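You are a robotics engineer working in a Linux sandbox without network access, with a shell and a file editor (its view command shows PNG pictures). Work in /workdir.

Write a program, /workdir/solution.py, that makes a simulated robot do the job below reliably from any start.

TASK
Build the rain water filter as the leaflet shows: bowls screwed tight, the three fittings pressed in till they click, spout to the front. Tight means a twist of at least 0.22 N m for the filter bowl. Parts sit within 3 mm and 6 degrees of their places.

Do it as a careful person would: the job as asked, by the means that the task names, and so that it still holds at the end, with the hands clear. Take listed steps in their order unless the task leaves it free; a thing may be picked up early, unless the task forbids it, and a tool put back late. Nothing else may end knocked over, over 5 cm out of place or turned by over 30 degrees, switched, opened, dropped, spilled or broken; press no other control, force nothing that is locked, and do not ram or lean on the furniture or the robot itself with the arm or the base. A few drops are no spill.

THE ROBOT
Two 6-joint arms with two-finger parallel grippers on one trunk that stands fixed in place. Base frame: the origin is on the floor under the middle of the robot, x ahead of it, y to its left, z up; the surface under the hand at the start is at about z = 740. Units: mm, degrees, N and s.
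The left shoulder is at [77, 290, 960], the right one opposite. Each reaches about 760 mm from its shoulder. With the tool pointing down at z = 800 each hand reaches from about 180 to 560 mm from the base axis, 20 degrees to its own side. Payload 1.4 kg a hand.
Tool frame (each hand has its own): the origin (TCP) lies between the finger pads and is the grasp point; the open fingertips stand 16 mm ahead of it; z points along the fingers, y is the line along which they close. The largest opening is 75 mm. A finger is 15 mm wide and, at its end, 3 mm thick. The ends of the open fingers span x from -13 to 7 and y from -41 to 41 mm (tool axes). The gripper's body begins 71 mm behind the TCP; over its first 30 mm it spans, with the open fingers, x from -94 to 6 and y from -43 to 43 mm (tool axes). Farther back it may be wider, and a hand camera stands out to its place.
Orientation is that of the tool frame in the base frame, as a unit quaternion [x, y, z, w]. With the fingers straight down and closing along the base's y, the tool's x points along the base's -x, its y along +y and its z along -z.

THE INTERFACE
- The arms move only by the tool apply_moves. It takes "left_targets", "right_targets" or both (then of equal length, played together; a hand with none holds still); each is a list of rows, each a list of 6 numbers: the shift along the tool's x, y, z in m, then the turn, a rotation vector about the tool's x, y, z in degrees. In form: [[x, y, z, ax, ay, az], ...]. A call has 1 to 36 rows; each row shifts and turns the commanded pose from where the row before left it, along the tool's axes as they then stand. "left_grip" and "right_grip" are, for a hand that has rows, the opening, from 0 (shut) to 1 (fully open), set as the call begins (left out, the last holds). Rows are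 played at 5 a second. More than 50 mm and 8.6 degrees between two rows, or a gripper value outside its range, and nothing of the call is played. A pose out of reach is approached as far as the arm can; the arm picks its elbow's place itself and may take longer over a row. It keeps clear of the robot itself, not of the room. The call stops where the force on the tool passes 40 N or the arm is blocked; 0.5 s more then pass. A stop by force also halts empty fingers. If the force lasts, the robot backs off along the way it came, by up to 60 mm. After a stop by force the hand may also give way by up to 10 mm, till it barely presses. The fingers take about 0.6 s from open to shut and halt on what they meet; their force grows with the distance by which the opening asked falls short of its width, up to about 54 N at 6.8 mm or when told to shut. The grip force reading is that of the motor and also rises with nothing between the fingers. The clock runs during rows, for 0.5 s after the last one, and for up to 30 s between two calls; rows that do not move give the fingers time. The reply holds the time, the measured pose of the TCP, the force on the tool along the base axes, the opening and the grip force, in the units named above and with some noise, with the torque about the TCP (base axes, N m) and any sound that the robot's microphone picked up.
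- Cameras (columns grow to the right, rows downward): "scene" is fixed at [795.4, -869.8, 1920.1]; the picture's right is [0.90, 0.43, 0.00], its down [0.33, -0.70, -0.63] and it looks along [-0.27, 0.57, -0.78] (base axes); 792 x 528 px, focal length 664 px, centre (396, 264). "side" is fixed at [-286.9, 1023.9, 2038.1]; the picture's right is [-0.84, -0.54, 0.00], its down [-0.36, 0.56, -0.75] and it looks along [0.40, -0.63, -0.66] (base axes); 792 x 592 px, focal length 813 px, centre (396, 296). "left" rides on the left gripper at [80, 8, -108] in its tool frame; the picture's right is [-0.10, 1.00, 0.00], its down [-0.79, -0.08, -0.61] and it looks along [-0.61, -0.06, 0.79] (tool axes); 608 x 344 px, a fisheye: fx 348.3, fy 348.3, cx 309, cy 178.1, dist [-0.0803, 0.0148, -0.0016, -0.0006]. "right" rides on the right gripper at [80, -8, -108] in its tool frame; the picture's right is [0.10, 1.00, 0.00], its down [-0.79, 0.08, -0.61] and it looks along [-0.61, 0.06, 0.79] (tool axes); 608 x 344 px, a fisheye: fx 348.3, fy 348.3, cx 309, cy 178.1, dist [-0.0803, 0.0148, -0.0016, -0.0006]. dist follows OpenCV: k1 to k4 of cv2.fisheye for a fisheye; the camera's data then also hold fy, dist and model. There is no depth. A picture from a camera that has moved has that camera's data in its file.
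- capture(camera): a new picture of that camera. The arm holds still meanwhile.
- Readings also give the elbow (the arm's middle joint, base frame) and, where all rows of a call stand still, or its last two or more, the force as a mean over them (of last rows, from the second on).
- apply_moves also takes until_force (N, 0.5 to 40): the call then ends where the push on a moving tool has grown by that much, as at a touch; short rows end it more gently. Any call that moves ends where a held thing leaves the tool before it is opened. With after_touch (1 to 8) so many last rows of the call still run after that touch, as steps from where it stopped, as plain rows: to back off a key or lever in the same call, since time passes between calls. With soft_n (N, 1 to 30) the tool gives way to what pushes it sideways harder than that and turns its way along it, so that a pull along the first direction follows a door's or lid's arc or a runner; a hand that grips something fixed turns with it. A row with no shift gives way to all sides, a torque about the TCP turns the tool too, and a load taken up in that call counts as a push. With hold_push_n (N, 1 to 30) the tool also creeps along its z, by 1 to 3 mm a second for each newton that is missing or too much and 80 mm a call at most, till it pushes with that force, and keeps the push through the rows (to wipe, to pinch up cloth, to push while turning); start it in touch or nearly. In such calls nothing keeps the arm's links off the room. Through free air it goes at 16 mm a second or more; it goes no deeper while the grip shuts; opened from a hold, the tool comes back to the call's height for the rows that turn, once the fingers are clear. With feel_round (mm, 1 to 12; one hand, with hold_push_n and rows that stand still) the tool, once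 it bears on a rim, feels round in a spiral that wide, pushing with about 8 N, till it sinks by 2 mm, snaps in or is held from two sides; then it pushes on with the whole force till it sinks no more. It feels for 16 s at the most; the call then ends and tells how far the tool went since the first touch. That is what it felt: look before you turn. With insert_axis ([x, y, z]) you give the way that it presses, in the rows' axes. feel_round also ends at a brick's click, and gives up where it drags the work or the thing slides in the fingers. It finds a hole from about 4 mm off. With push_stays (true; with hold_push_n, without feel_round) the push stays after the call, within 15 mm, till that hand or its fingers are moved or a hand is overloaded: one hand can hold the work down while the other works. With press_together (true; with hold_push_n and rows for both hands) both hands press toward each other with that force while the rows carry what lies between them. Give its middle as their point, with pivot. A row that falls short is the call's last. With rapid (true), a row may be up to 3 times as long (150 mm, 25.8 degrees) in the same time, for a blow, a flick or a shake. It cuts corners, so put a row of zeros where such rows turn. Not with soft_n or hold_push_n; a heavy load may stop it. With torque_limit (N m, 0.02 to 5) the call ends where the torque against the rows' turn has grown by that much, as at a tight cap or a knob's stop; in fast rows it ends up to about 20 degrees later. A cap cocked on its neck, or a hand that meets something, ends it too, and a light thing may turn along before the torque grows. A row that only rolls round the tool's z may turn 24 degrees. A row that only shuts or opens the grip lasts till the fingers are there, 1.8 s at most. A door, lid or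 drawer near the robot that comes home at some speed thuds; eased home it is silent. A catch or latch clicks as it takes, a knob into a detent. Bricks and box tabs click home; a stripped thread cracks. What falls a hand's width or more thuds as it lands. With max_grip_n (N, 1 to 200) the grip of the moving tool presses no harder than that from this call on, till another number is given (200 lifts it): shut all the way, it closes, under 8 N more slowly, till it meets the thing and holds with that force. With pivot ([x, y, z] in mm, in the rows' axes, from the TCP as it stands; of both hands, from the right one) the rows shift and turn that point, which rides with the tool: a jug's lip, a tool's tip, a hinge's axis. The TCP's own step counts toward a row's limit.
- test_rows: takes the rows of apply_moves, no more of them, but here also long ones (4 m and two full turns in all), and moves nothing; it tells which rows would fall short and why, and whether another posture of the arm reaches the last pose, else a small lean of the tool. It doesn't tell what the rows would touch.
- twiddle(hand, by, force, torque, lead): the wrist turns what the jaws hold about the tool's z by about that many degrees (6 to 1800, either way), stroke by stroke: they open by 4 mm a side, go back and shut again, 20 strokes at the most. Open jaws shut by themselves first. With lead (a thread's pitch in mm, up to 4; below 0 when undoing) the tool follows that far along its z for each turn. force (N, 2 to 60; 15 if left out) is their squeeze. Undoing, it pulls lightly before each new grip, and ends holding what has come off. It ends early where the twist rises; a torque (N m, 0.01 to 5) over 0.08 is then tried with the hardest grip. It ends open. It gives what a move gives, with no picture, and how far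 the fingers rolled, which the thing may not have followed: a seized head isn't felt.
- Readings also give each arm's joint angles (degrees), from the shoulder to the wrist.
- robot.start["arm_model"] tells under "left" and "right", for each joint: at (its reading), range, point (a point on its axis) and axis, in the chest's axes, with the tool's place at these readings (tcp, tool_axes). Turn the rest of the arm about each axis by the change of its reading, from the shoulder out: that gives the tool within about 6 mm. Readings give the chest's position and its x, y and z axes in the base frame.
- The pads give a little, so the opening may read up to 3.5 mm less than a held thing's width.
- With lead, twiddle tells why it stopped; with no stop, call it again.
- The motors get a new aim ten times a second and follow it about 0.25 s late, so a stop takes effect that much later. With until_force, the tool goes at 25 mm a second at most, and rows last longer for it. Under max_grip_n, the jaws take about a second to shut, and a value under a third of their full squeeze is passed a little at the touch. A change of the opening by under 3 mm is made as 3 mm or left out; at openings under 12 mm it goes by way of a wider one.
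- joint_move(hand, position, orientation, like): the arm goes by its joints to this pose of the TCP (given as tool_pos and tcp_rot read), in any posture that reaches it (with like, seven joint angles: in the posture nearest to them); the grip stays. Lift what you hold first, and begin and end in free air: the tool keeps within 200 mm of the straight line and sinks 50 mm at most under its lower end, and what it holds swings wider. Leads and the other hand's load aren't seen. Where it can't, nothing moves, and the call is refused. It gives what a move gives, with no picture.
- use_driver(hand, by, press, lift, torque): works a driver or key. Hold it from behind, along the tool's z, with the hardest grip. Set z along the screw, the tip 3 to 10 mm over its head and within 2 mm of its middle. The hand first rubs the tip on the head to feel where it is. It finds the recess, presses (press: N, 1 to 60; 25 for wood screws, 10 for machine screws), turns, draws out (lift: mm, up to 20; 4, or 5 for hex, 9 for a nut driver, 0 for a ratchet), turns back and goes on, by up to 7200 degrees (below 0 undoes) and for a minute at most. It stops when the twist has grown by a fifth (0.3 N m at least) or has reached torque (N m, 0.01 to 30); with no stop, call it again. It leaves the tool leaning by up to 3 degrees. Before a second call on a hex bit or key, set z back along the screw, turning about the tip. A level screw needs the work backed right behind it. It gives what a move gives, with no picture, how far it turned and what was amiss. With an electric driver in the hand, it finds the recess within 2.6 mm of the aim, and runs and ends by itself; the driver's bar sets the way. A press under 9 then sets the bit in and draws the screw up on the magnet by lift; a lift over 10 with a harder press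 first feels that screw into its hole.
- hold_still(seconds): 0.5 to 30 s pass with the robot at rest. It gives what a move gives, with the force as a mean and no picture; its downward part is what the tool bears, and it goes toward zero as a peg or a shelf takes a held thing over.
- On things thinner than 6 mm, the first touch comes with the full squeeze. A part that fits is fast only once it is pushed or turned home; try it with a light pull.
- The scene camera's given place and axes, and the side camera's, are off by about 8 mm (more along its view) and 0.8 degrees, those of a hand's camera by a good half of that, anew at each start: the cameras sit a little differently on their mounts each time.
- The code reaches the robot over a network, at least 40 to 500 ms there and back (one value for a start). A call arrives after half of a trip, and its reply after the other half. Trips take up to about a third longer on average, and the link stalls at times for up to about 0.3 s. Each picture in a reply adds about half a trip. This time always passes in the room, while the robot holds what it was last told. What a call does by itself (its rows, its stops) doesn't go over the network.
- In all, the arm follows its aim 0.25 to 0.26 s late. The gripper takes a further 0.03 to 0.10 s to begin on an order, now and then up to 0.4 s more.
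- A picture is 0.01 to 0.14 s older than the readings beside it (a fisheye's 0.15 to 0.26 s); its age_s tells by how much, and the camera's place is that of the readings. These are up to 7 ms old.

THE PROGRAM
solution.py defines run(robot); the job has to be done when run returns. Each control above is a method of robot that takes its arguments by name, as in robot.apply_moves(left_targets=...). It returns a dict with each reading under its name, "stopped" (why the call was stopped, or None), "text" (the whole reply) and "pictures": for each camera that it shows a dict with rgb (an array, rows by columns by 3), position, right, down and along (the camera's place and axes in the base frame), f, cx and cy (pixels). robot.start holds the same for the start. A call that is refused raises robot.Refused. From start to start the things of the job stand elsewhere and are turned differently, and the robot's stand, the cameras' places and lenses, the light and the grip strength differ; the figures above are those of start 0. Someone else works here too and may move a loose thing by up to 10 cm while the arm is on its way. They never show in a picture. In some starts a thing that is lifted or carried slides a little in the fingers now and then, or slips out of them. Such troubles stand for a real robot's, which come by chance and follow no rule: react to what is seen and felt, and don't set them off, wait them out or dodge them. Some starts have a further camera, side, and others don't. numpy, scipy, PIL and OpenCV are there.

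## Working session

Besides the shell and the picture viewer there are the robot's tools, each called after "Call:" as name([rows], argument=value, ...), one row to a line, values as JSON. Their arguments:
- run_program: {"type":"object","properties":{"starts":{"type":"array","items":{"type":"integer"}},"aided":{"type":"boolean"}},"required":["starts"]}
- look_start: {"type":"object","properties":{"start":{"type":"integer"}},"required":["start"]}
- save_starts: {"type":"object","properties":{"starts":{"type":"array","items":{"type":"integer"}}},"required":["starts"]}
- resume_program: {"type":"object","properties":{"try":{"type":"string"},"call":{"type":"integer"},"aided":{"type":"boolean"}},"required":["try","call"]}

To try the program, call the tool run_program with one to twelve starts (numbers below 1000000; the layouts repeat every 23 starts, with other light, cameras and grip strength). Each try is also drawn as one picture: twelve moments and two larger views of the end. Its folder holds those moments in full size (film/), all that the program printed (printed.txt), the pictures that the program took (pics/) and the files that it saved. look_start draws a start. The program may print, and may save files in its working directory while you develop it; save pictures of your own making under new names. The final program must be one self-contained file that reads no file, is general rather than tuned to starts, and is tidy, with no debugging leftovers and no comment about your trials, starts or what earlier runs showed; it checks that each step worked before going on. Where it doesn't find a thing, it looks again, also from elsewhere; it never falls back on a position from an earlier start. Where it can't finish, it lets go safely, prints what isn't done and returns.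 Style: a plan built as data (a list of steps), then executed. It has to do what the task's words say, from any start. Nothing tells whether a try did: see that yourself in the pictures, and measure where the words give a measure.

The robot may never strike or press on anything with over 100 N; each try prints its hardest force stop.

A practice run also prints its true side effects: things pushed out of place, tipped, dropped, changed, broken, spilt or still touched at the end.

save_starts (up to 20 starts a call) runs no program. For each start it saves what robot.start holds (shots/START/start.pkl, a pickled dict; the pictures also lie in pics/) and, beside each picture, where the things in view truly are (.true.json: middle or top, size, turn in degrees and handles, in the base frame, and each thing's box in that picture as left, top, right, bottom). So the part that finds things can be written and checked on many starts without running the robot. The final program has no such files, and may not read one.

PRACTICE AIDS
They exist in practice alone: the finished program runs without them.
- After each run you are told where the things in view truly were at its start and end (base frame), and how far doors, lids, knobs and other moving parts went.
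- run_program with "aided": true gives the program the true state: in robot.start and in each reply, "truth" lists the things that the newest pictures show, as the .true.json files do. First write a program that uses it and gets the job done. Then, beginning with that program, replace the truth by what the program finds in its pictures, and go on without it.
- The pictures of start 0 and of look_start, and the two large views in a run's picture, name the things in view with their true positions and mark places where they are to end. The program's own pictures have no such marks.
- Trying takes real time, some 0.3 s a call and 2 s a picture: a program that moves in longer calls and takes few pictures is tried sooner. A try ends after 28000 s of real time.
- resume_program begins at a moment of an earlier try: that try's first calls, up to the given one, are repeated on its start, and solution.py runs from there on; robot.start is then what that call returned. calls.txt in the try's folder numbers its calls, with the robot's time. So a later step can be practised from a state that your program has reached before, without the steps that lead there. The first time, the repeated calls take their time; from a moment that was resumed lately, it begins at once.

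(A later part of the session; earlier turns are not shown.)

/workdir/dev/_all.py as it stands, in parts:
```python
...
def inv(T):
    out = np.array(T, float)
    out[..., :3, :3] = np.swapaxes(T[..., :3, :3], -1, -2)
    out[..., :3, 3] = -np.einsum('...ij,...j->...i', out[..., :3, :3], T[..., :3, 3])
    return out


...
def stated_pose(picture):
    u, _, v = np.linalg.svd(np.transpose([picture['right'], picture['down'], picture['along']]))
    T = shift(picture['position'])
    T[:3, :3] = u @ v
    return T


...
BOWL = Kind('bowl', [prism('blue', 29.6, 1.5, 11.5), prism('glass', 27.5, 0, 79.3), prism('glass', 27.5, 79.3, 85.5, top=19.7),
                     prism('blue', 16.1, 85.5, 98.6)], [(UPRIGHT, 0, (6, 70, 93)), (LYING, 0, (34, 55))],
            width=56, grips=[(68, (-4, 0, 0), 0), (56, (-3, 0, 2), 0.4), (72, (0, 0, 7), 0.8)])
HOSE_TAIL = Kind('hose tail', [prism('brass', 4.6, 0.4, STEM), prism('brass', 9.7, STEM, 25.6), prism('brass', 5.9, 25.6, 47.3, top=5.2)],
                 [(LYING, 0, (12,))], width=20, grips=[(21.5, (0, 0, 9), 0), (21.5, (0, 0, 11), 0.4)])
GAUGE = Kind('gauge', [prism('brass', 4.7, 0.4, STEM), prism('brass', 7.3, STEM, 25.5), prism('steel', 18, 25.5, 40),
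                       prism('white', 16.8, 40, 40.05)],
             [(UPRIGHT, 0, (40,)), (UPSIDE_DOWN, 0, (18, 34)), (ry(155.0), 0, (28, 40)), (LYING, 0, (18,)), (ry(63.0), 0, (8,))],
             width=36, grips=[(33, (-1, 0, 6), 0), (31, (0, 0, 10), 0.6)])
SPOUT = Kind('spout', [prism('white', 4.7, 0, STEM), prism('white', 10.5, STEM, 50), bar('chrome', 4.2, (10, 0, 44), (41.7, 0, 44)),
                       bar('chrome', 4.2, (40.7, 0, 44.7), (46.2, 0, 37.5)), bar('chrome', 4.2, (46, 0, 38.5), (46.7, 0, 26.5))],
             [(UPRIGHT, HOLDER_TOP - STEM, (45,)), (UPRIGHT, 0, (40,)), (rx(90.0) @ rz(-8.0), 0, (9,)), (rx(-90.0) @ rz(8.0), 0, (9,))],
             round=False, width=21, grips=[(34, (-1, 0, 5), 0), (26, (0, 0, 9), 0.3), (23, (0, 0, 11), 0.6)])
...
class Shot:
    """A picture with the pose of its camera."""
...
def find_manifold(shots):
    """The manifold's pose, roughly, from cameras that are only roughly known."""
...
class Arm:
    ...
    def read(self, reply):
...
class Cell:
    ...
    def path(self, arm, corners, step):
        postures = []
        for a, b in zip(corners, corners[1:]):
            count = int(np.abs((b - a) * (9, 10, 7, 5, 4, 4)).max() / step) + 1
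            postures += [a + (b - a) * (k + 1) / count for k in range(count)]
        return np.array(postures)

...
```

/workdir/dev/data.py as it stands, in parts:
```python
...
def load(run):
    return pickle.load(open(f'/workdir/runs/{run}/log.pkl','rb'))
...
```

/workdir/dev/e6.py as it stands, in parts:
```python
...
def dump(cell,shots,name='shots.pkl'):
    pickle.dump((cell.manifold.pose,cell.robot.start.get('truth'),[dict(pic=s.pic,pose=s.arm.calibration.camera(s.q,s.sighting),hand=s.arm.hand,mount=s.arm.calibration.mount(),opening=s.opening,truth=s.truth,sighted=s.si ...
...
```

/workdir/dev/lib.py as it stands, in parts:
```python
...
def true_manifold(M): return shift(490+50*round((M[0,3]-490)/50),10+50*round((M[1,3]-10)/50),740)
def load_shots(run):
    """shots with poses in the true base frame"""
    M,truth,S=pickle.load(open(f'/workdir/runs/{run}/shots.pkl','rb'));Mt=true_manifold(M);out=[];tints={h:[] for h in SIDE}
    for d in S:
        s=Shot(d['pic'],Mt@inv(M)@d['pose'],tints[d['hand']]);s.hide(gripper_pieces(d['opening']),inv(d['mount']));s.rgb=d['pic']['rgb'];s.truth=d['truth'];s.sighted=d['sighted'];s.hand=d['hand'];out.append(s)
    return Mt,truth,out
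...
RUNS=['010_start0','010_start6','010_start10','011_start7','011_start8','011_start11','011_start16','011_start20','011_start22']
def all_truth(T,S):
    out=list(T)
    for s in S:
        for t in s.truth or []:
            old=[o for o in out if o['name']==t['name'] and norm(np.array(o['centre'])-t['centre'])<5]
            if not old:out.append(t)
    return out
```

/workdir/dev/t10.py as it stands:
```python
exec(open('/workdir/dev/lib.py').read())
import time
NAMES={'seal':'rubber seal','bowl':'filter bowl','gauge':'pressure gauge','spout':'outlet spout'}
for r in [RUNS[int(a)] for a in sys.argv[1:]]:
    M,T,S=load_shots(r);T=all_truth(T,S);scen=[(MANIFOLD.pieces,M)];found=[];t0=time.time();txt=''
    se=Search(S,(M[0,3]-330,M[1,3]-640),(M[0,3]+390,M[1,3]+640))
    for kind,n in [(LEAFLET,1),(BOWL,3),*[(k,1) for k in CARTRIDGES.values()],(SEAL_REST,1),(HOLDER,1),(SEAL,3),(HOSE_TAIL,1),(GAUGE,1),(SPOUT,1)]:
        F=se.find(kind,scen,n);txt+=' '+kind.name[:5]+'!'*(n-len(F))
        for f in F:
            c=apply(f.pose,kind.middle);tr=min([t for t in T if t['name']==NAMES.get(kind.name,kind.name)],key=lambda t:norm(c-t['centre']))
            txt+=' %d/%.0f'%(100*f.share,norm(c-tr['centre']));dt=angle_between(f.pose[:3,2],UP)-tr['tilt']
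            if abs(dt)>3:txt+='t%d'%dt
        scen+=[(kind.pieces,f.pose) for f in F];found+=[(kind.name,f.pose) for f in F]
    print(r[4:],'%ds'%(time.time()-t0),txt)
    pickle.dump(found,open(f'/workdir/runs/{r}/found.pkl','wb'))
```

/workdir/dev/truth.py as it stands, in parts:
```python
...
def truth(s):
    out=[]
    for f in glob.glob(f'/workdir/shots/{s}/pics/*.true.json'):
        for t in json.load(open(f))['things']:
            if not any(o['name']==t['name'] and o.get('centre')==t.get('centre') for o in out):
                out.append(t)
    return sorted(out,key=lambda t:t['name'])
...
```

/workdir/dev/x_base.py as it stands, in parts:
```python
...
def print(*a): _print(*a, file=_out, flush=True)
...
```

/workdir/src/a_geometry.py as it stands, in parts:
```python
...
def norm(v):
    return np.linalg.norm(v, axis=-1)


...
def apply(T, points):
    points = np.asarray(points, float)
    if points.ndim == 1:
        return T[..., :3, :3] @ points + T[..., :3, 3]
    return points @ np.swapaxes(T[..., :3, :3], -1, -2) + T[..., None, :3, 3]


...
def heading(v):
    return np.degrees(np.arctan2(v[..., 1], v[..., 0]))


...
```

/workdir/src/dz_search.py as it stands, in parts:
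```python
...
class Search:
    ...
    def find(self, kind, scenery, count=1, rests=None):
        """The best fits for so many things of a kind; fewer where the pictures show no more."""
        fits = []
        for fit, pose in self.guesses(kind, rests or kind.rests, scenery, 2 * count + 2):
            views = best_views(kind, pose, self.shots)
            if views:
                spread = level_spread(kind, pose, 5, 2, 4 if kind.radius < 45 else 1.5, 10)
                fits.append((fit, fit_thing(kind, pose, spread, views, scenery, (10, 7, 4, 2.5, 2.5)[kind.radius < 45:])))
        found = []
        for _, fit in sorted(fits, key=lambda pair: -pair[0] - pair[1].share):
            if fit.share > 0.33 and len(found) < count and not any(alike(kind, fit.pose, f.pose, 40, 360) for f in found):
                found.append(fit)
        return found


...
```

```bash
cd /workdir; cat dev/e_phys.py dev/e11.py dev/e9.py dev/truth.py
```

```text
import types
class Spy:
    def __init__(s,r): s.r=r;s.log=[]
    def __getattr__(s,n): return getattr(s.r,n)
    def capture(s,**k):
        s.cap=s.r.capture(**k);return s.cap
    def apply_moves(s,**k):
        s.last=s.r.apply_moves(**k);t=s.last['text']
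        for l in t.splitlines():
            if not l.startswith(('time','left_','right_','chest','left joints','right joints')):print('   TEXT',l[:200])
        return s.last
def K(pieces): return types.SimpleNamespace(pieces=pieces,balls=np.array([[0,0,20,20.]]))
class Start:
    def __init__(s,r): s.r=r;s.start=r.start if 'time' in r.start else r.hold_still(seconds=.5)
    def __getattr__(s,n): return getattr(s.r,n)
def setup(robot,hands,M=None):
    cell=Cell(Spy(Start(robot)))
    if M is None:M=find_manifold([Shot(p,stated_pose(p),[]) for p in robot.start['pictures'].values()])
    else:
        for a in cell.arms.values():a.resync()
    M=shift(490+50*round((M[0,3]-490)/50),10+50*round((M[1,3]-10)/50),740)
    cell.manifold=Thing(K(manifold_pieces()),M)
    cell.unknown=[([block('',(-300,300),(-700,700),(0,115)),block('',(125,400),(-300,200),(0,290))],M)]
    for h in hands:
        arm=cell.arms[h]
        arm.calibration.learn_mount(Shot(robot.capture(camera=h)['pictures'][h],None,arm.tints),arm.opening)
        cell.calibrate(arm)
    cell.unknown=[([block('',(140,400),(-300,200),(0,290))],M)]
    return cell
def truth(cell,name,near=None,cams=('scene','side')):
    T=[t for c in cams for t in cell.robot.capture(camera=c)['truth'] if t['name']==name]
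    if not T:return None
    return min(T,key=lambda t:norm(np.array(t['centre'])[:2]-near[:2]) if near is not None else 0)
def tell(cell,name,near,cams):
    t=truth(cell,name,near,cams);print('  TRUTH',name,t and (np.array(t['centre'])-near,t['size'],'yaw',t['yaw'],'tilt',t['tilt']))
def state(a,tag,ref=None,point=(0,0,0)):
    print(tag,apply(a.tool,point)-(0 if ref is None else ref),'F',a.force,'T',a.torque,'o',a.opening)
def tilt_for(a,p,az,lo=0,room=10):
    for t in range(lo,70,5):
        if min(leeway(a.joints(tool_pose(p+UP*d,az,t))) for d in(0,50))>room:return t
def hover(cell,a,T,opening=None,up=50,stop=12,point=(0,0,0),tol=.8):
    cell.travel(a,a.joints(shift(0,0,up)@T),opening);a.settle(shift(0,0,stop)@T,(0,0,20),point,tol)
def feel(a,T,beyond,step=3,limit=3.5,point=(0,0,0),show=False):
    z=a.tool[2,3]-T[2,3]
    while z>-beyond:
        z-=step;G=shift(0,0,z)@T;a.follow([a.joints(shift(0,0,step/2)@G),a.joints(G)],rest=1)
        m=a.miss(G,point)
        if show:print('   feel',round(z,1),m,a.force)
        if m[2]>limit:
            a.trim[:]=0;a.play([a.q+a.lead()*.5]*2);return True
    return False
def push(a,f,point,torque=(0,0,0),q=None):
    q=a.q if q is None else q
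    a.play([q+a.lead()+a.bend_for(np.array([0,0,-f]),apply(a.tool,point),torque)]*3)
def peek(cell,a,p,dep=35,dist=170):
    q=cell.viewpoint(a,p,cell.bearing(a,p),dep,dist)
    cell.travel(a,q);return cell.look(a)
def quick(robot,M,cal,sync=True):
    cell=Cell(Spy(Start(robot)))
    for a in cell.arms.values():
        if sync:a.resync()
    cell.manifold=Thing(K(manifold_pieces()),M);cell.unknown=[([block('',(140,400),(-300,200),(0,290))],M)]
    for h,v in cal.items():
        c=cell.arms[h].calibration;c.PRIOR=c.PRIOR.copy();c.values=np.array(v);c.spread=np.diag((c.PRIOR*.05)**2);c.solve=lambda:None
    return cell
CAL13={'right':[16.01296823716909, -0.42271818223089674, 6.8776809751652985, -0.23941484419224873, -1.5755493223489265, 0.22211529096691077, 0.6656981971811423, 0.6804005565678738, 2.735364886982631, 0.34372310592510885, -0.21225996907671904, 1.9211512022875232, -3.5037144148335138, 1.6756684883317627, 0.46784971708094036, 0.22125548308498802, 0.39616250184290686]}
def run(robot):
    print(robot.start['text'])
    cell=quick(robot,shift(490,-90,740),CAL13,False);a=cell.arms['right'];M=cell.manifold.pose
    name='outlet spout';port=apply(M,(0,-178,PORT_TOP));pt=np.array([-2,0,4.])+[0,0,37]
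    print('err at 30,34',[norm(forward('right',a.q+a.bend_for(np.array([0,0,-f]),port))[:3,3]-forward('right',a.q)[:3,3]) for f in(30,34)])
    a.wait(3);state(a,'after',port,pt);print(a.aim-a.reading);tell(cell,name,port,['right'])
    for f in(0,-4,-8):push(a,f,pt);state(a,'pull %d'%f,port,pt);tell(cell,name,port,['right'])
    push(a,0,pt);T=a.tool
    for d in(4,8,12,16,8,0):
        a.follow([a.joints(shift(port)@rz(d)@shift(-port)@T)]*2);state(a,'turn %d'%d,port,pt);tell(cell,name,port,['right'])
    a.wait(5,45);tell(cell,name,port,['right']);a.glide(shift(0,0,45)@a.tool);cell.look(a);tell(cell,name,port,['right'])
    print('aim-reading',a.aim-a.reading,a.lead());a.resync();print('aim-reading',a.aim-a.reading)
    for y in(0,):
        for d in (3,3,-3,-3):a.play([a.aim+d]*4);print(a.aim-a.reading)
    for p,dep,dist in((port+UP*20,25,150),(port+UP*20,65,150),(apply(M,(0,-10,70)),20,200),(apply(M,(0,-10,70)),45,200)):peek(cell,a,p,dep,dist)
def run(robot):
    cell=setup(robot,['right'],shift(490,-90,740));a=cell.arms['right'];M=cell.manifold.pose
    print('CAL',repr(a.calibration.values.tolist()))
    name='filter bowl'
    neck=apply(M,(0,-10,NECK_TOP));az=cell.bearing(a,neck);t=15;pinch=np.array([-4,0,2.])
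    z=-7.3
    P=lambda d:shift(0,0,z)@tool_pose(neck+UP*74,az+d,t)@shift(-pinch)
    pt=(inv(P(0))@shift(neck+UP*z))[:3,3]
    hover(cell,a,P(35),75,up=70,stop=45);a.glide(P(35));a.wait(7,0)
    for stroke in range(14):
        d=35
        while d>-35:
            d-=7 if abs(a.torque[2])<.3 else 2
            qs=a.joints(np.array([P(d+1),P(d)]));ex=a.bend_for(np.array([0,0,-2.]),apply(a.tool,pt))
            aims=a.aims_for(qs,ex);a.play(aims+aims[-1:]*2)
            lag=wrap(heading(a.tool[:3,1])-heading(P(d)[:3,1]))
            if abs(a.torque[2])>.2 or d==-35:print(' ',d,'lag %.1f'%lag,apply(a.tool,pt)-neck,a.force,a.torque,a.aim-a.reading)
            if abs(a.torque[2])>.3:tell(cell,name,neck+UP*49.5,['right'])
            if abs(a.torque[2])>3.2:break
        tight=abs(a.torque[2])>.8
        a.play([a.q]*2);a.wait(4,75);tell(cell,name,neck+UP*49.5,['right']);z=truth(cell,name,neck,['right'])['centre'][2]-49.5-neck[2]
        if tight:break
        a.follow(a.joints(np.array([P(e) for e in np.linspace(d,35,12)])));a.wait(6,0)
    a.wait(4,75);a.glide(shift(0,0,60)@a.tool);cell.look(a)
import json,glob,sys
def truth(s):
    out=[]
    for f in glob.glob(f'/workdir/shots/{s}/pics/*.true.json'):
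        for t in json.load(open(f))['things']:
            if not any(o['name']==t['name'] and o.get('centre')==t.get('centre') for o in out):
                out.append(t)
    return sorted(out,key=lambda t:t['name'])
if __name__=='__main__':
    for s in range(int(sys.argv[1]),int(sys.argv[2])):
        print('start',s, [f.split('_')[-1][:-4] for f in glob.glob(f'/workdir/shots/{s}/pics/*.png')])
        for t in truth(s):
            print('  ',t['name'],t['centre'],t['size'],t['yaw'],t['tilt'],t['foot_top_z'], {k:v for k,v in t.items() if k not in('name','centre','size','yaw','tilt','foot_top_z','box')} or '')
```

View /workdir/start0/pics/000_scene.png

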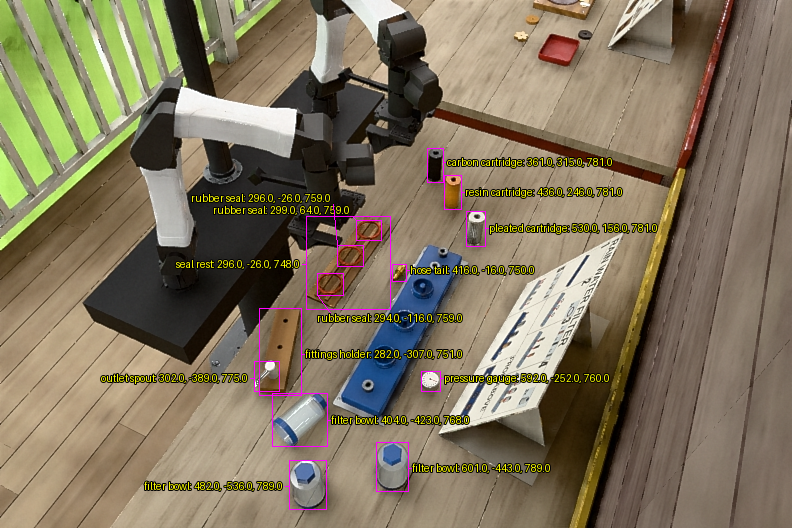

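```bash
cd /workdir; export OMP_NUM_THREADS=1 OPENBLAS_NUM_THREADS=1
python3 - <<'E'
p='src/dz_search.py';s=open(p).read()
s=s.replace("(10, 7, 4, 2.5, 2.5)[kind.radius < 45:]","(7, 4, 2.5, 2.5) if kind.radius < 45 else (10, 7, 4, 2.5, 2.5)")
open(p,'w').write(s)
E
(python3 dev/t10.py 0 1 2 3 > /tmp/a.txt 2>&1 &) ; python3 dev/t10.py 4 5 6 7 8 > /tmp/b.txt 2>&1; sleep 3; cat /tmp/a.txt /tmp/b.txt
```

```text
start0 27s  leafl 88/17 bowl 71/2 70/2 64/2 pleat 75/1 carbo 80/2 resin 88/1 seal  80/1 fitti 81/1 seal 75/0 77/1 78/1 hose  74/0 gauge 61/1t3 spout 65/1
start6 23s  leafl 95/16 bowl 79/1 72/1 63/2 pleat 77/1 carbo 78/2 resin 90/1 seal  66/1 fitti 65/3 seal 79/2 78/2 76/2 hose  85/1 gauge 63/2 spout 61/2
start10 26s  leafl 87/14 bowl 81/2 67/2 62/2 pleat 80/2 carbo 80/1 resin 85/1 seal  66/1 fitti 79/1 seal 79/1 78/1 78/2 hose  70/0 gauge 64/0 spout 57/1
start7 26s  leafl 85/15 bowl 60/2 59/3 51/1 pleat 83/2 carbo 85/1 resin 86/0 seal  73/1 fitti 72/1 seal 86/1 83/1 80/1 hose  70/2 gauge 75/3t4 spout 58/1
start8 28s  leafl 50/18 bowl 65/1 63/1 62/3 pleat 73/1 carbo 81/1 resin 84/1 seal  73/1 fitti 84/1 seal 79/1 77/1 77/1 hose  79/1 gauge 54/2 spout 55/1
start11 27s  leafl 84/16 bowl 76/1 65/1 64/2 pleat 58/1 carbo 77/1 resin 90/1 seal  80/1 fitti 69/2 seal 86/1 82/1 83/1 hose  57/1 gauge 61/1t3 spout 67/2
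start16 25s  leafl 89/16 bowl 52/1 54/2 45/2 pleat 59/2 carbo 83/3 resin 89/2 seal  72/1 fitti 79/1 seal 84/1 82/1 87/1 hose  54/1 gauge 67/2t3 spout 56/0
start20 26s  leafl 82/17 bowl 64/1 57/3 47/3 pleat 63/1 carbo 80/2 resin 80/3 seal  80/1 fitti 82/1 seal 83/1 84/1 76/0 hose  75/1 gauge 77/3 spout 51/2
start22 21s  leafl 55/27 bowl 64/1 64/0 63/0 pleat 73/1 carbo 78/1 resin 88/1 seal  79/2 fitti 72/1 seal 88/2 88/1 80/1 hose  84/1 gauge 86/0 spout 62/1
```

```bash
cd /workdir; python3 dev/truth.py 0 1; python3 - <<'E'
import sys;sys.path.insert(0,'dev')
from truth import truth
for s in range(23):
    T=truth(s);M=[t for t in T if 'manifold' in t['name']][0]['centre']
    print(s,M[:2],'|',' '.join('%s(%d,%d,t%d,y%d)'%(t['name'].split()[-1][:2],*t['centre'][:2],t['tilt'],t['yaw']) if t['tilt']>2 else '%s(%d,%d)'%(t['name'].split()[-1][:2],*t['centre'][:2]) for t in T if t['name'].split()[-1] in('bowl','cartridge','tail','gauge','spout','rest')))
E
```

```text
start 0 ['scene', 'left', 'right', 'side']
   carbon cartridge [361.0, 315.0, 781.0] [36.0, 36.0, 82.0] 136.0 0 [740.0, 822.0] 
   filter bowl [601.0, -443.0, 789.0] [58.0, 58.0, 99.0] -98.0 0 [740.0, 839.0] 
   filter bowl [482.0, -536.0, 789.0] [58.0, 58.0, 99.0] -75.0 0 [740.0, 839.0] 
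   filter bowl [404.0, -423.0, 768.0] [58.0, 58.0, 99.0] 73.0 91 [739.0, 798.0] 
   fittings holder [282.0, -307.0, 751.0] [190.0, 50.0, 22.0] -69.0 0 [740.0, 762.0] 
   hose tail [416.0, -16.0, 750.0] [20.0, 20.0, 48.0] -96.0 90 [740.0, 760.0] 
   outlet spout [302.0, -389.0, 775.0] [21.0, 63.0, 52.0] -9.0 4 [747.0, 803.0] 
   pleated cartridge [530.0, 156.0, 781.0] [36.0, 36.0, 82.0] 78.0 0 [740.0, 822.0] 
   pressure gauge [592.0, -252.0, 760.0] [36.0, 36.0, 40.0] 150.0 0 [740.0, 780.0] 
   resin cartridge [436.0, 246.0, 781.0] [36.0, 36.0, 82.0] 62.0 0 [740.0, 822.0] 
   rubber seal [299.0, 64.0, 759.0] [58.0, 58.0, 6.0] -92.0 0 [756.0, 761.0] 
   rubber seal [296.0, -26.0, 759.0] [58.0, 58.0, 6.0] -92.0 0 [756.0, 761.0] 
   rubber seal [294.0, -116.0, 759.0] [58.0, 58.0, 6.0] -92.0 0 [756.0, 761.0] 
   seal rest [296.0, -26.0, 748.0] [270.0, 70.0, 16.0] -92.0 0 [740.0, 756.0] Traceback (most recent call last):
  File "<stdin>", line 4, in <module>
IndexError: list index out of range
```

```bash
cd /workdir; cat > dev/layouts.py <<'E'
exec(open('/workdir/dev/lib.py').read())
sys.path.insert(0,'/workdir/dev')
from truth import truth
out={}
for s in range(23):
    st=pickle.load(open(f'/workdir/shots/{s}/start.pkl','rb'))
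    M=true_manifold(find_manifold([Shot(p,stated_pose(p),[]) for p in st['pictures'].values()]))
    T=truth(s);out[s]=(M,T)
    print(s,M[:2,3],' '.join('%s(%d,%d,t%d,y%d)'%(t['name'].split()[-1][:2],*t['centre'][:2],t['tilt'],t['yaw']) if t['tilt']>2 or 'spout' in t['name'] else '%s(%d,%d)'%(t['name'].split()[-1][:2],*t['centre'][:2]) for t in T if t['name'].split()[-1] in('bowl','cartridge','tail','gauge','spout','rest','holder')))
pickle.dump(out,open('/workdir/dev/layouts.pkl','wb'))
for r in RUNS:
    M,T,S=load_shots(r);T=all_truth(T,S)
    for n,P in pickle.load(open(f'/workdir/runs/{r}/found.pkl','rb')):
        if n in('spout','hose tail','bowl','gauge') and P[2,2]<.99 or n=='spout':
            k={'spout':SPOUT,'hose tail':HOSE_TAIL,'bowl':BOWL,'gauge':GAUGE}[n];c=apply(P,k.middle);t=min(T,key=lambda t:norm(c-t['centre']))
            print(r[4:],n,'z head %d x head %d xz %.1f'%(heading(P[:3,2]),heading(P[:3,0]),P[2,0]),t['yaw'],t['tilt'])
        if n=='leaflet':print(r[4:],'leaflet',(inv(M)@P)[:2,3],int(heading(P[:3,0])))
E
export OMP_NUM_THREADS=1 OPENBLAS_NUM_THREADS=1; python3 dev/layouts.py
```

```text
0 [ 490. -140.] ca(361,315) bo(601,-443) bo(482,-536) bo(404,-423,t91,y73) ho(282,-307) ta(416,-16,t90,y-96) sp(302,-389,t4,y-9) ca(530,156) ga(592,-252) ca(436,246) re(296,-26)
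1 [ 540. -140.] ca(502,228) bo(677,-335,t91,y-106) bo(484,-554,t91,y-132) bo(569,-439,t91,y176) ho(390,-327) ta(305,-297,t90,y-23) sp(387,-412,t4,y-25) ca(598,166) ga(465,-49) ca(365,237) re(348,35)
2 [490. -90.] ca(362,410) bo(527,-386) bo(481,-516) bo(365,-418) ho(320,-260) ta(567,-117,t90,y-56) sp(262,-349,t90,y57) ca(257,271) ga(605,-211) ca(554,236) re(320,-1)
3 [ 540. -140.] ca(512,236) bo(597,-422) bo(567,-514,t91,y-160) bo(463,-410,t91,y-70) ho(370,-310) ta(447,-43,t90,y-55) sp(330,-402,t90,y-58) ca(343,227) ga(473,-201) ca(615,51) re(306,-21)
4 [ 540. -140.] ca(607,300) bo(605,-423) bo(422,-547) bo(487,-449,t91,y-4) ho(376,-314) ta(312,-261,t90,y-76) sp(368,-398,t4,y-28) ca(673,112) ga(293,-218) ca(581,203) re(376,2)
5 [490.  10.] ca(494,346) bo(518,-267) bo(473,-389,t91,y-21) bo(427,-270,t91,y76) ho(320,-160) ta(404,148,t90,y154) sp(245,-225,t90,y51) ca(616,183) ga(346,-380) ca(393,334) re(288,96)
6 [540. -90.] ca(638,327) bo(589,-384) bo(539,-529) bo(469,-364,t91,y158) ho(355,-243) ta(441,-10,t90,y83) sp(343,-327,t4,y-31) ca(436,133) ga(654,-303,t180,y154) ca(519,297) re(346,29)
7 [490. -90.] ca(585,170) bo(530,-380) bo(493,-494,t91,y143) bo(446,-376,t91,y72) ho(320,-260) ta(588,-404,t90,y-126) sp(377,-307,t90,y82) ca(455,228) ga(371,-507) ca(564,9) re(280,87)
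8 [540. -40.] ca(496,363) bo(600,-338) bo(637,-439,t91,y168) bo(465,-327) ho(370,-210) ta(427,83,t90,y24) sp(393,-408,t90,y163) ca(427,255) ga(607,-233) ca(555,263) re(333,133)
9 [540. -40.] ca(395,371) bo(635,-348) bo(550,-492,t91,y92) bo(461,-358,t91,y19) ho(359,-132) ta(435,-141,t90,y-5) sp(377,-227,t90,y-21) ca(629,204) ga(636,2) ca(547,248) re(370,173)
10 [ 540. -190.] ca(588,147) bo(648,-452) bo(418,-594,t91,y74) bo(478,-488,t91,y1) ho(370,-360) ta(429,-231,t90,y11) sp(314,-452,t90,y70) ca(415,252) ga(429,-130,t155,y-9) ca(498,183) re(352,-42)
11 [590. -90.] ca(532,248) bo(689,-369) bo(487,-499) bo(464,-349) ho(365,-231) ta(393,-146,t90,y-103) sp(356,-307,t9,y59) ca(676,-75) ga(478,-121) ca(664,205) re(363,56)
12 [490. -90.] ca(446,267) bo(635,-375,t91,y178) bo(548,-497,t91,y1) bo(423,-426) ho(320,-260) ta(565,-135,t90,y-8) sp(397,-310,t90,y97) ca(399,339) ga(251,-270) ca(553,176) re(365,14)
13 [490. -90.] ca(630,287) bo(544,-361) bo(518,-472) bo(439,-372) ho(317,-217) ta(371,-49,t90,y73) sp(310,-301,t4,y-28) ca(538,212) ga(561,-573) ca(435,291) re(297,32)
14 [540. -40.] ca(541,280) bo(614,-342) bo(496,-453) bo(488,-346) ho(392,-262) ta(295,-286,t90,y-49) sp(387,-347,t4,y-26) ca(706,181) ga(466,-18) ca(301,233) re(427,207)
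15 [540. -90.] ca(643,39) bo(609,-352) bo(492,-526) bo(469,-406) ho(370,-260) ta(434,126,t90,y136) sp(447,-297,t90,y33) ca(557,286) ga(295,-410) ca(511,202) re(342,89)
16 [490.  10.] ca(565,307) bo(523,-262) bo(473,-419) bo(386,-326) ho(337,-137) ta(417,-177,t90,y-115) sp(294,-229,t90,y-105) ca(613,250) ga(598,-110) ca(544,397) re(369,259)
17 [540. -40.] ca(394,397) bo(623,-364,t91,y141) bo(608,-464) bo(496,-349) ho(370,-210) ta(421,-479,t90,y79) sp(443,-269,t90,y129) ca(661,193) ga(427,-47,t180,y-103) ca(640,5) re(348,113)
18 [540.  10.] ca(456,302) bo(724,-279,t91,y-122) bo(554,-376) bo(472,-280) ho(370,-160) ta(328,-105,t90,y-84) sp(312,-216,t90,y80) ca(693,340) ga(388,-485) ca(345,114) re(425,118)
19 [ 490. -140.] ca(435,183) bo(610,-424) bo(463,-563,t91,y155) bo(421,-436,t91,y83) ho(320,-310) ta(592,-116,t90,y-108) sp(244,-435,t90,y-108) ca(329,244) ga(367,-287) ca(531,137) re(305,-50)
20 [490.  10.] ca(386,339) bo(584,-276,t91,y-88) bo(602,-405) bo(496,-340) ho(320,-160) ta(380,222,t90,y69) sp(267,-244,t90,y-71) ca(391,273) ga(254,-364) ca(368,462) re(275,133)
21 [590. -90.] ca(457,337) bo(660,-358,t91,y100) bo(613,-523) bo(515,-413) ho(404,-281) ta(472,-228,t90,y-77) sp(382,-333,t0,y136) ca(516,104) ga(447,-498) ca(486,-19) re(382,16)
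22 [590.  10.] ca(494,261) bo(636,-270) bo(544,-421) bo(502,-298,t91,y-174) ho(369,-153) ta(473,-55,t90,y-111) sp(354,-236,t4,y-33) ca(492,21) ga(481,102,t180,y124) ca(618,313) re(385,157)
start0 leaflet [271.04   4.19] -5
start0 bowl z head 73 x head 8 xz -1.0 73.0 91
start0 hose tail z head -95 x head -110 xz -1.0 -96.0 90
start0 spout z head -120 x head -98 xz -0.1 -9.0 4
start6 leaflet [267.65  -9.42] 0
start6 bowl z head 157 x head 11 xz -1.0 158.0 91
start6 hose tail z head 83 x head -96 xz -1.0 83.0 90
start6 gauge z head -44 x head -179 xz -0.0 154.0 180
start6 spout z head -136 x head -121 xz -0.1 -31.0 4
start10 leaflet [274.26  29.48] 7
start10 bowl z head 75 x head 69 xz -1.0 74.0 91
start10 bowl z head 0 x head 166 xz -1.0 1.0 91
start10 hose tail z head 101 x head 148 xz -1.0 11.0 90
start10 gauge z head -158 x head 26 xz -0.4 -9.0 155
start10 spout z head -20 x head 69 xz -0.1 70.0 90
start7 leaflet [256.55 -31.86] 4
start7 bowl z head 71 x head -86 xz -1.0 72.0 91
start7 bowl z head 142 x head -59 xz -1.0 143.0 91
start7 hose tail z head -127 x head -122 xz -1.0 -126.0 90
start7 spout z head -8 x head 81 xz -0.1 82.0 90
start8 leaflet [215.8   14.55] 3
start8 bowl z head 168 x head -10 xz -1.0 168.0 91
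start8 hose tail z head 23 x head 177 xz -1.0 24.0 90
start8 spout z head 73 x head 163 xz -0.1 163.0 90
start11 leaflet [260.39  -3.47] 2
start11 hose tail z head -105 x head -100 xz -1.0 -103.0 90
start11 spout z head -71 x head -30 xz -0.1 59.0 9
start16 leaflet [270.2    2.18] -2
start16 hose tail z head 152 x head -131 xz -1.0 -115.0 90
start16 spout z head 165 x head -104 xz -0.1 -105.0 90
start20 leaflet [202.78  10.61] 5
start20 bowl z head -87 x head 82 xz -1.0 -88.0 91
start20 hose tail z head 68 x head -59 xz -1.0 69.0 90
start20 spout z head -161 x head -71 xz -0.1 -71.0 90
start22 leaflet [205.94 -92.52] 0
start22 bowl z head -175 x head -44 xz -1.0 -174.0 91
start22 hose tail z head -110 x head -12 xz -1.0 -111.0 90
start22 gauge z head 9 x head -177 xz -0.0 124.0 180
start22 spout z head -149 x head -122 xz -0.1 -33.0 4
```

```bash
cd /workdir; ls runs/010_start0 runs/010_start0/pics | head -50; ls v | head -50
```

```text
runs/010_start0:
calls.txt
film
film.png
found.pkl
out.txt
pics
printed.txt
shots.pkl
solution.py

runs/010_start0/pics:
000_left.json
000_left.png
000_right.json
000_right.png
000_scene.json
000_scene.png
000_side.json
000_side.png
004_left.json
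004_left.png
007_left.json
007_left.png
009_left.json
009_left.png
013_left.json
013_left.png
015_left.json
015_left.png
018_left.json
018_left.png
021_left.json
021_left.png
023_left.json
023_left.png
026_left.json
026_left.png
028_left.json
028_left.png
031_left.json
031_left.png
033_left.json
033_left.png
037_right.json
037_right.png
040_right.json
040_right.png
043_right.json
043_right.png
a.png
b.png
bowl.png
carbon.png
gauge.png
hose.png
leaflet.png
pleated.png
resin.png
sc0.png
sc1.png
sc2.png
seal.png
spout.png
```

View /workdir/v/leaflet.png

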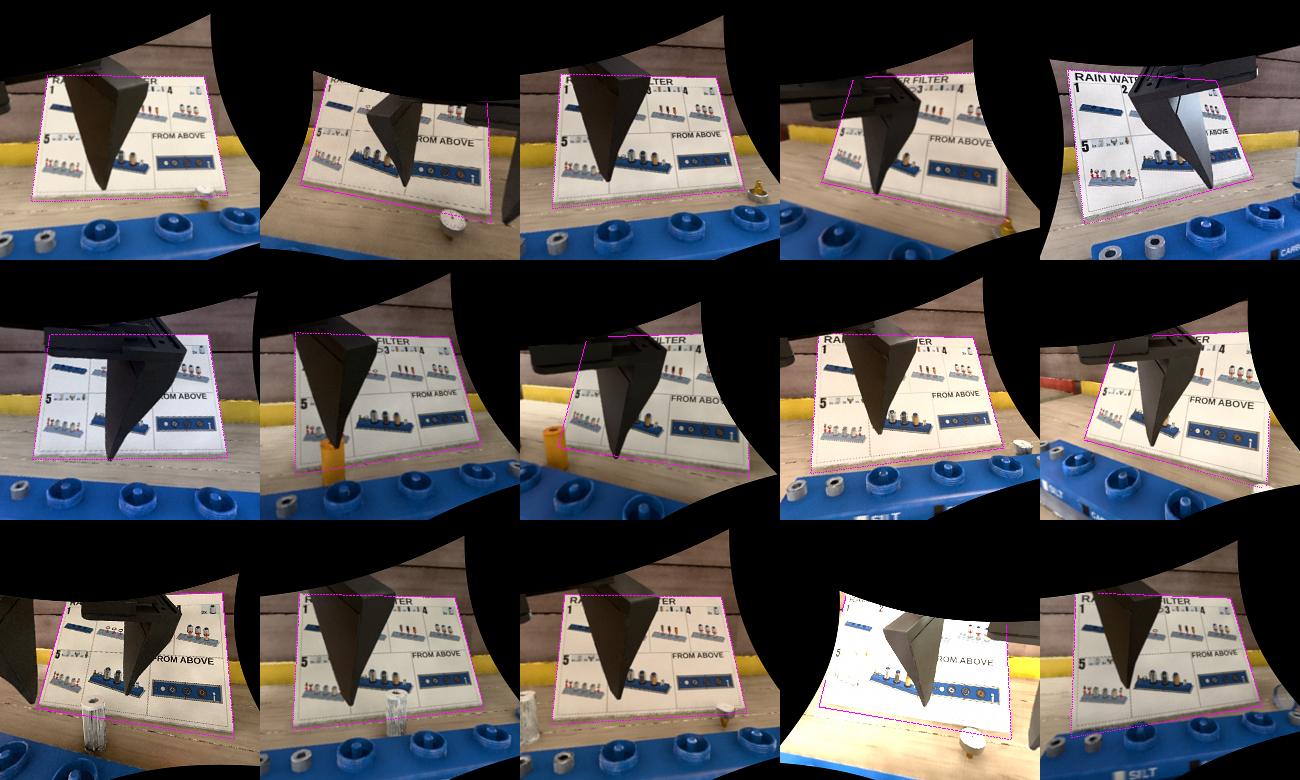

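```bash
cd /workdir; ls -la src; grep -n "radius < 45" src/dz_search.py
```

```text
total 80
drwxr-xr-x 2 agent agent  4096 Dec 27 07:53 .
drwxr-xr-x 9 agent agent  4096 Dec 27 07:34 ..
-rw-r--r-- 1 agent agent  5234 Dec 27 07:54 a_geometry.py
-rw-r--r-- 1 agent agent  7359 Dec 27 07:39 b_shapes.py
-rw-r--r-- 1 agent agent  6275 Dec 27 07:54 c_things.py
-rw-r--r-- 1 agent agent 17887 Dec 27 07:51 d_vision.py
-rw-r--r-- 1 agent agent  7738 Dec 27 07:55 dz_search.py
-rw-r--r-- 1 agent agent  6793 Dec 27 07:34 e_arm.py
-rw-r--r-- 1 agent agent 11245 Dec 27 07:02 f_cell.py
76:                spread = level_spread(kind, pose, 5, 2, 4 if kind.radius < 45 else 1.5, 10)
77:                fits.append((fit, fit_thing(kind, pose, spread, views, scenery, (7, 4, 2.5, 2.5) if kind.radius < 45 else (10, 7, 4, 2.5, 2.5))))
```

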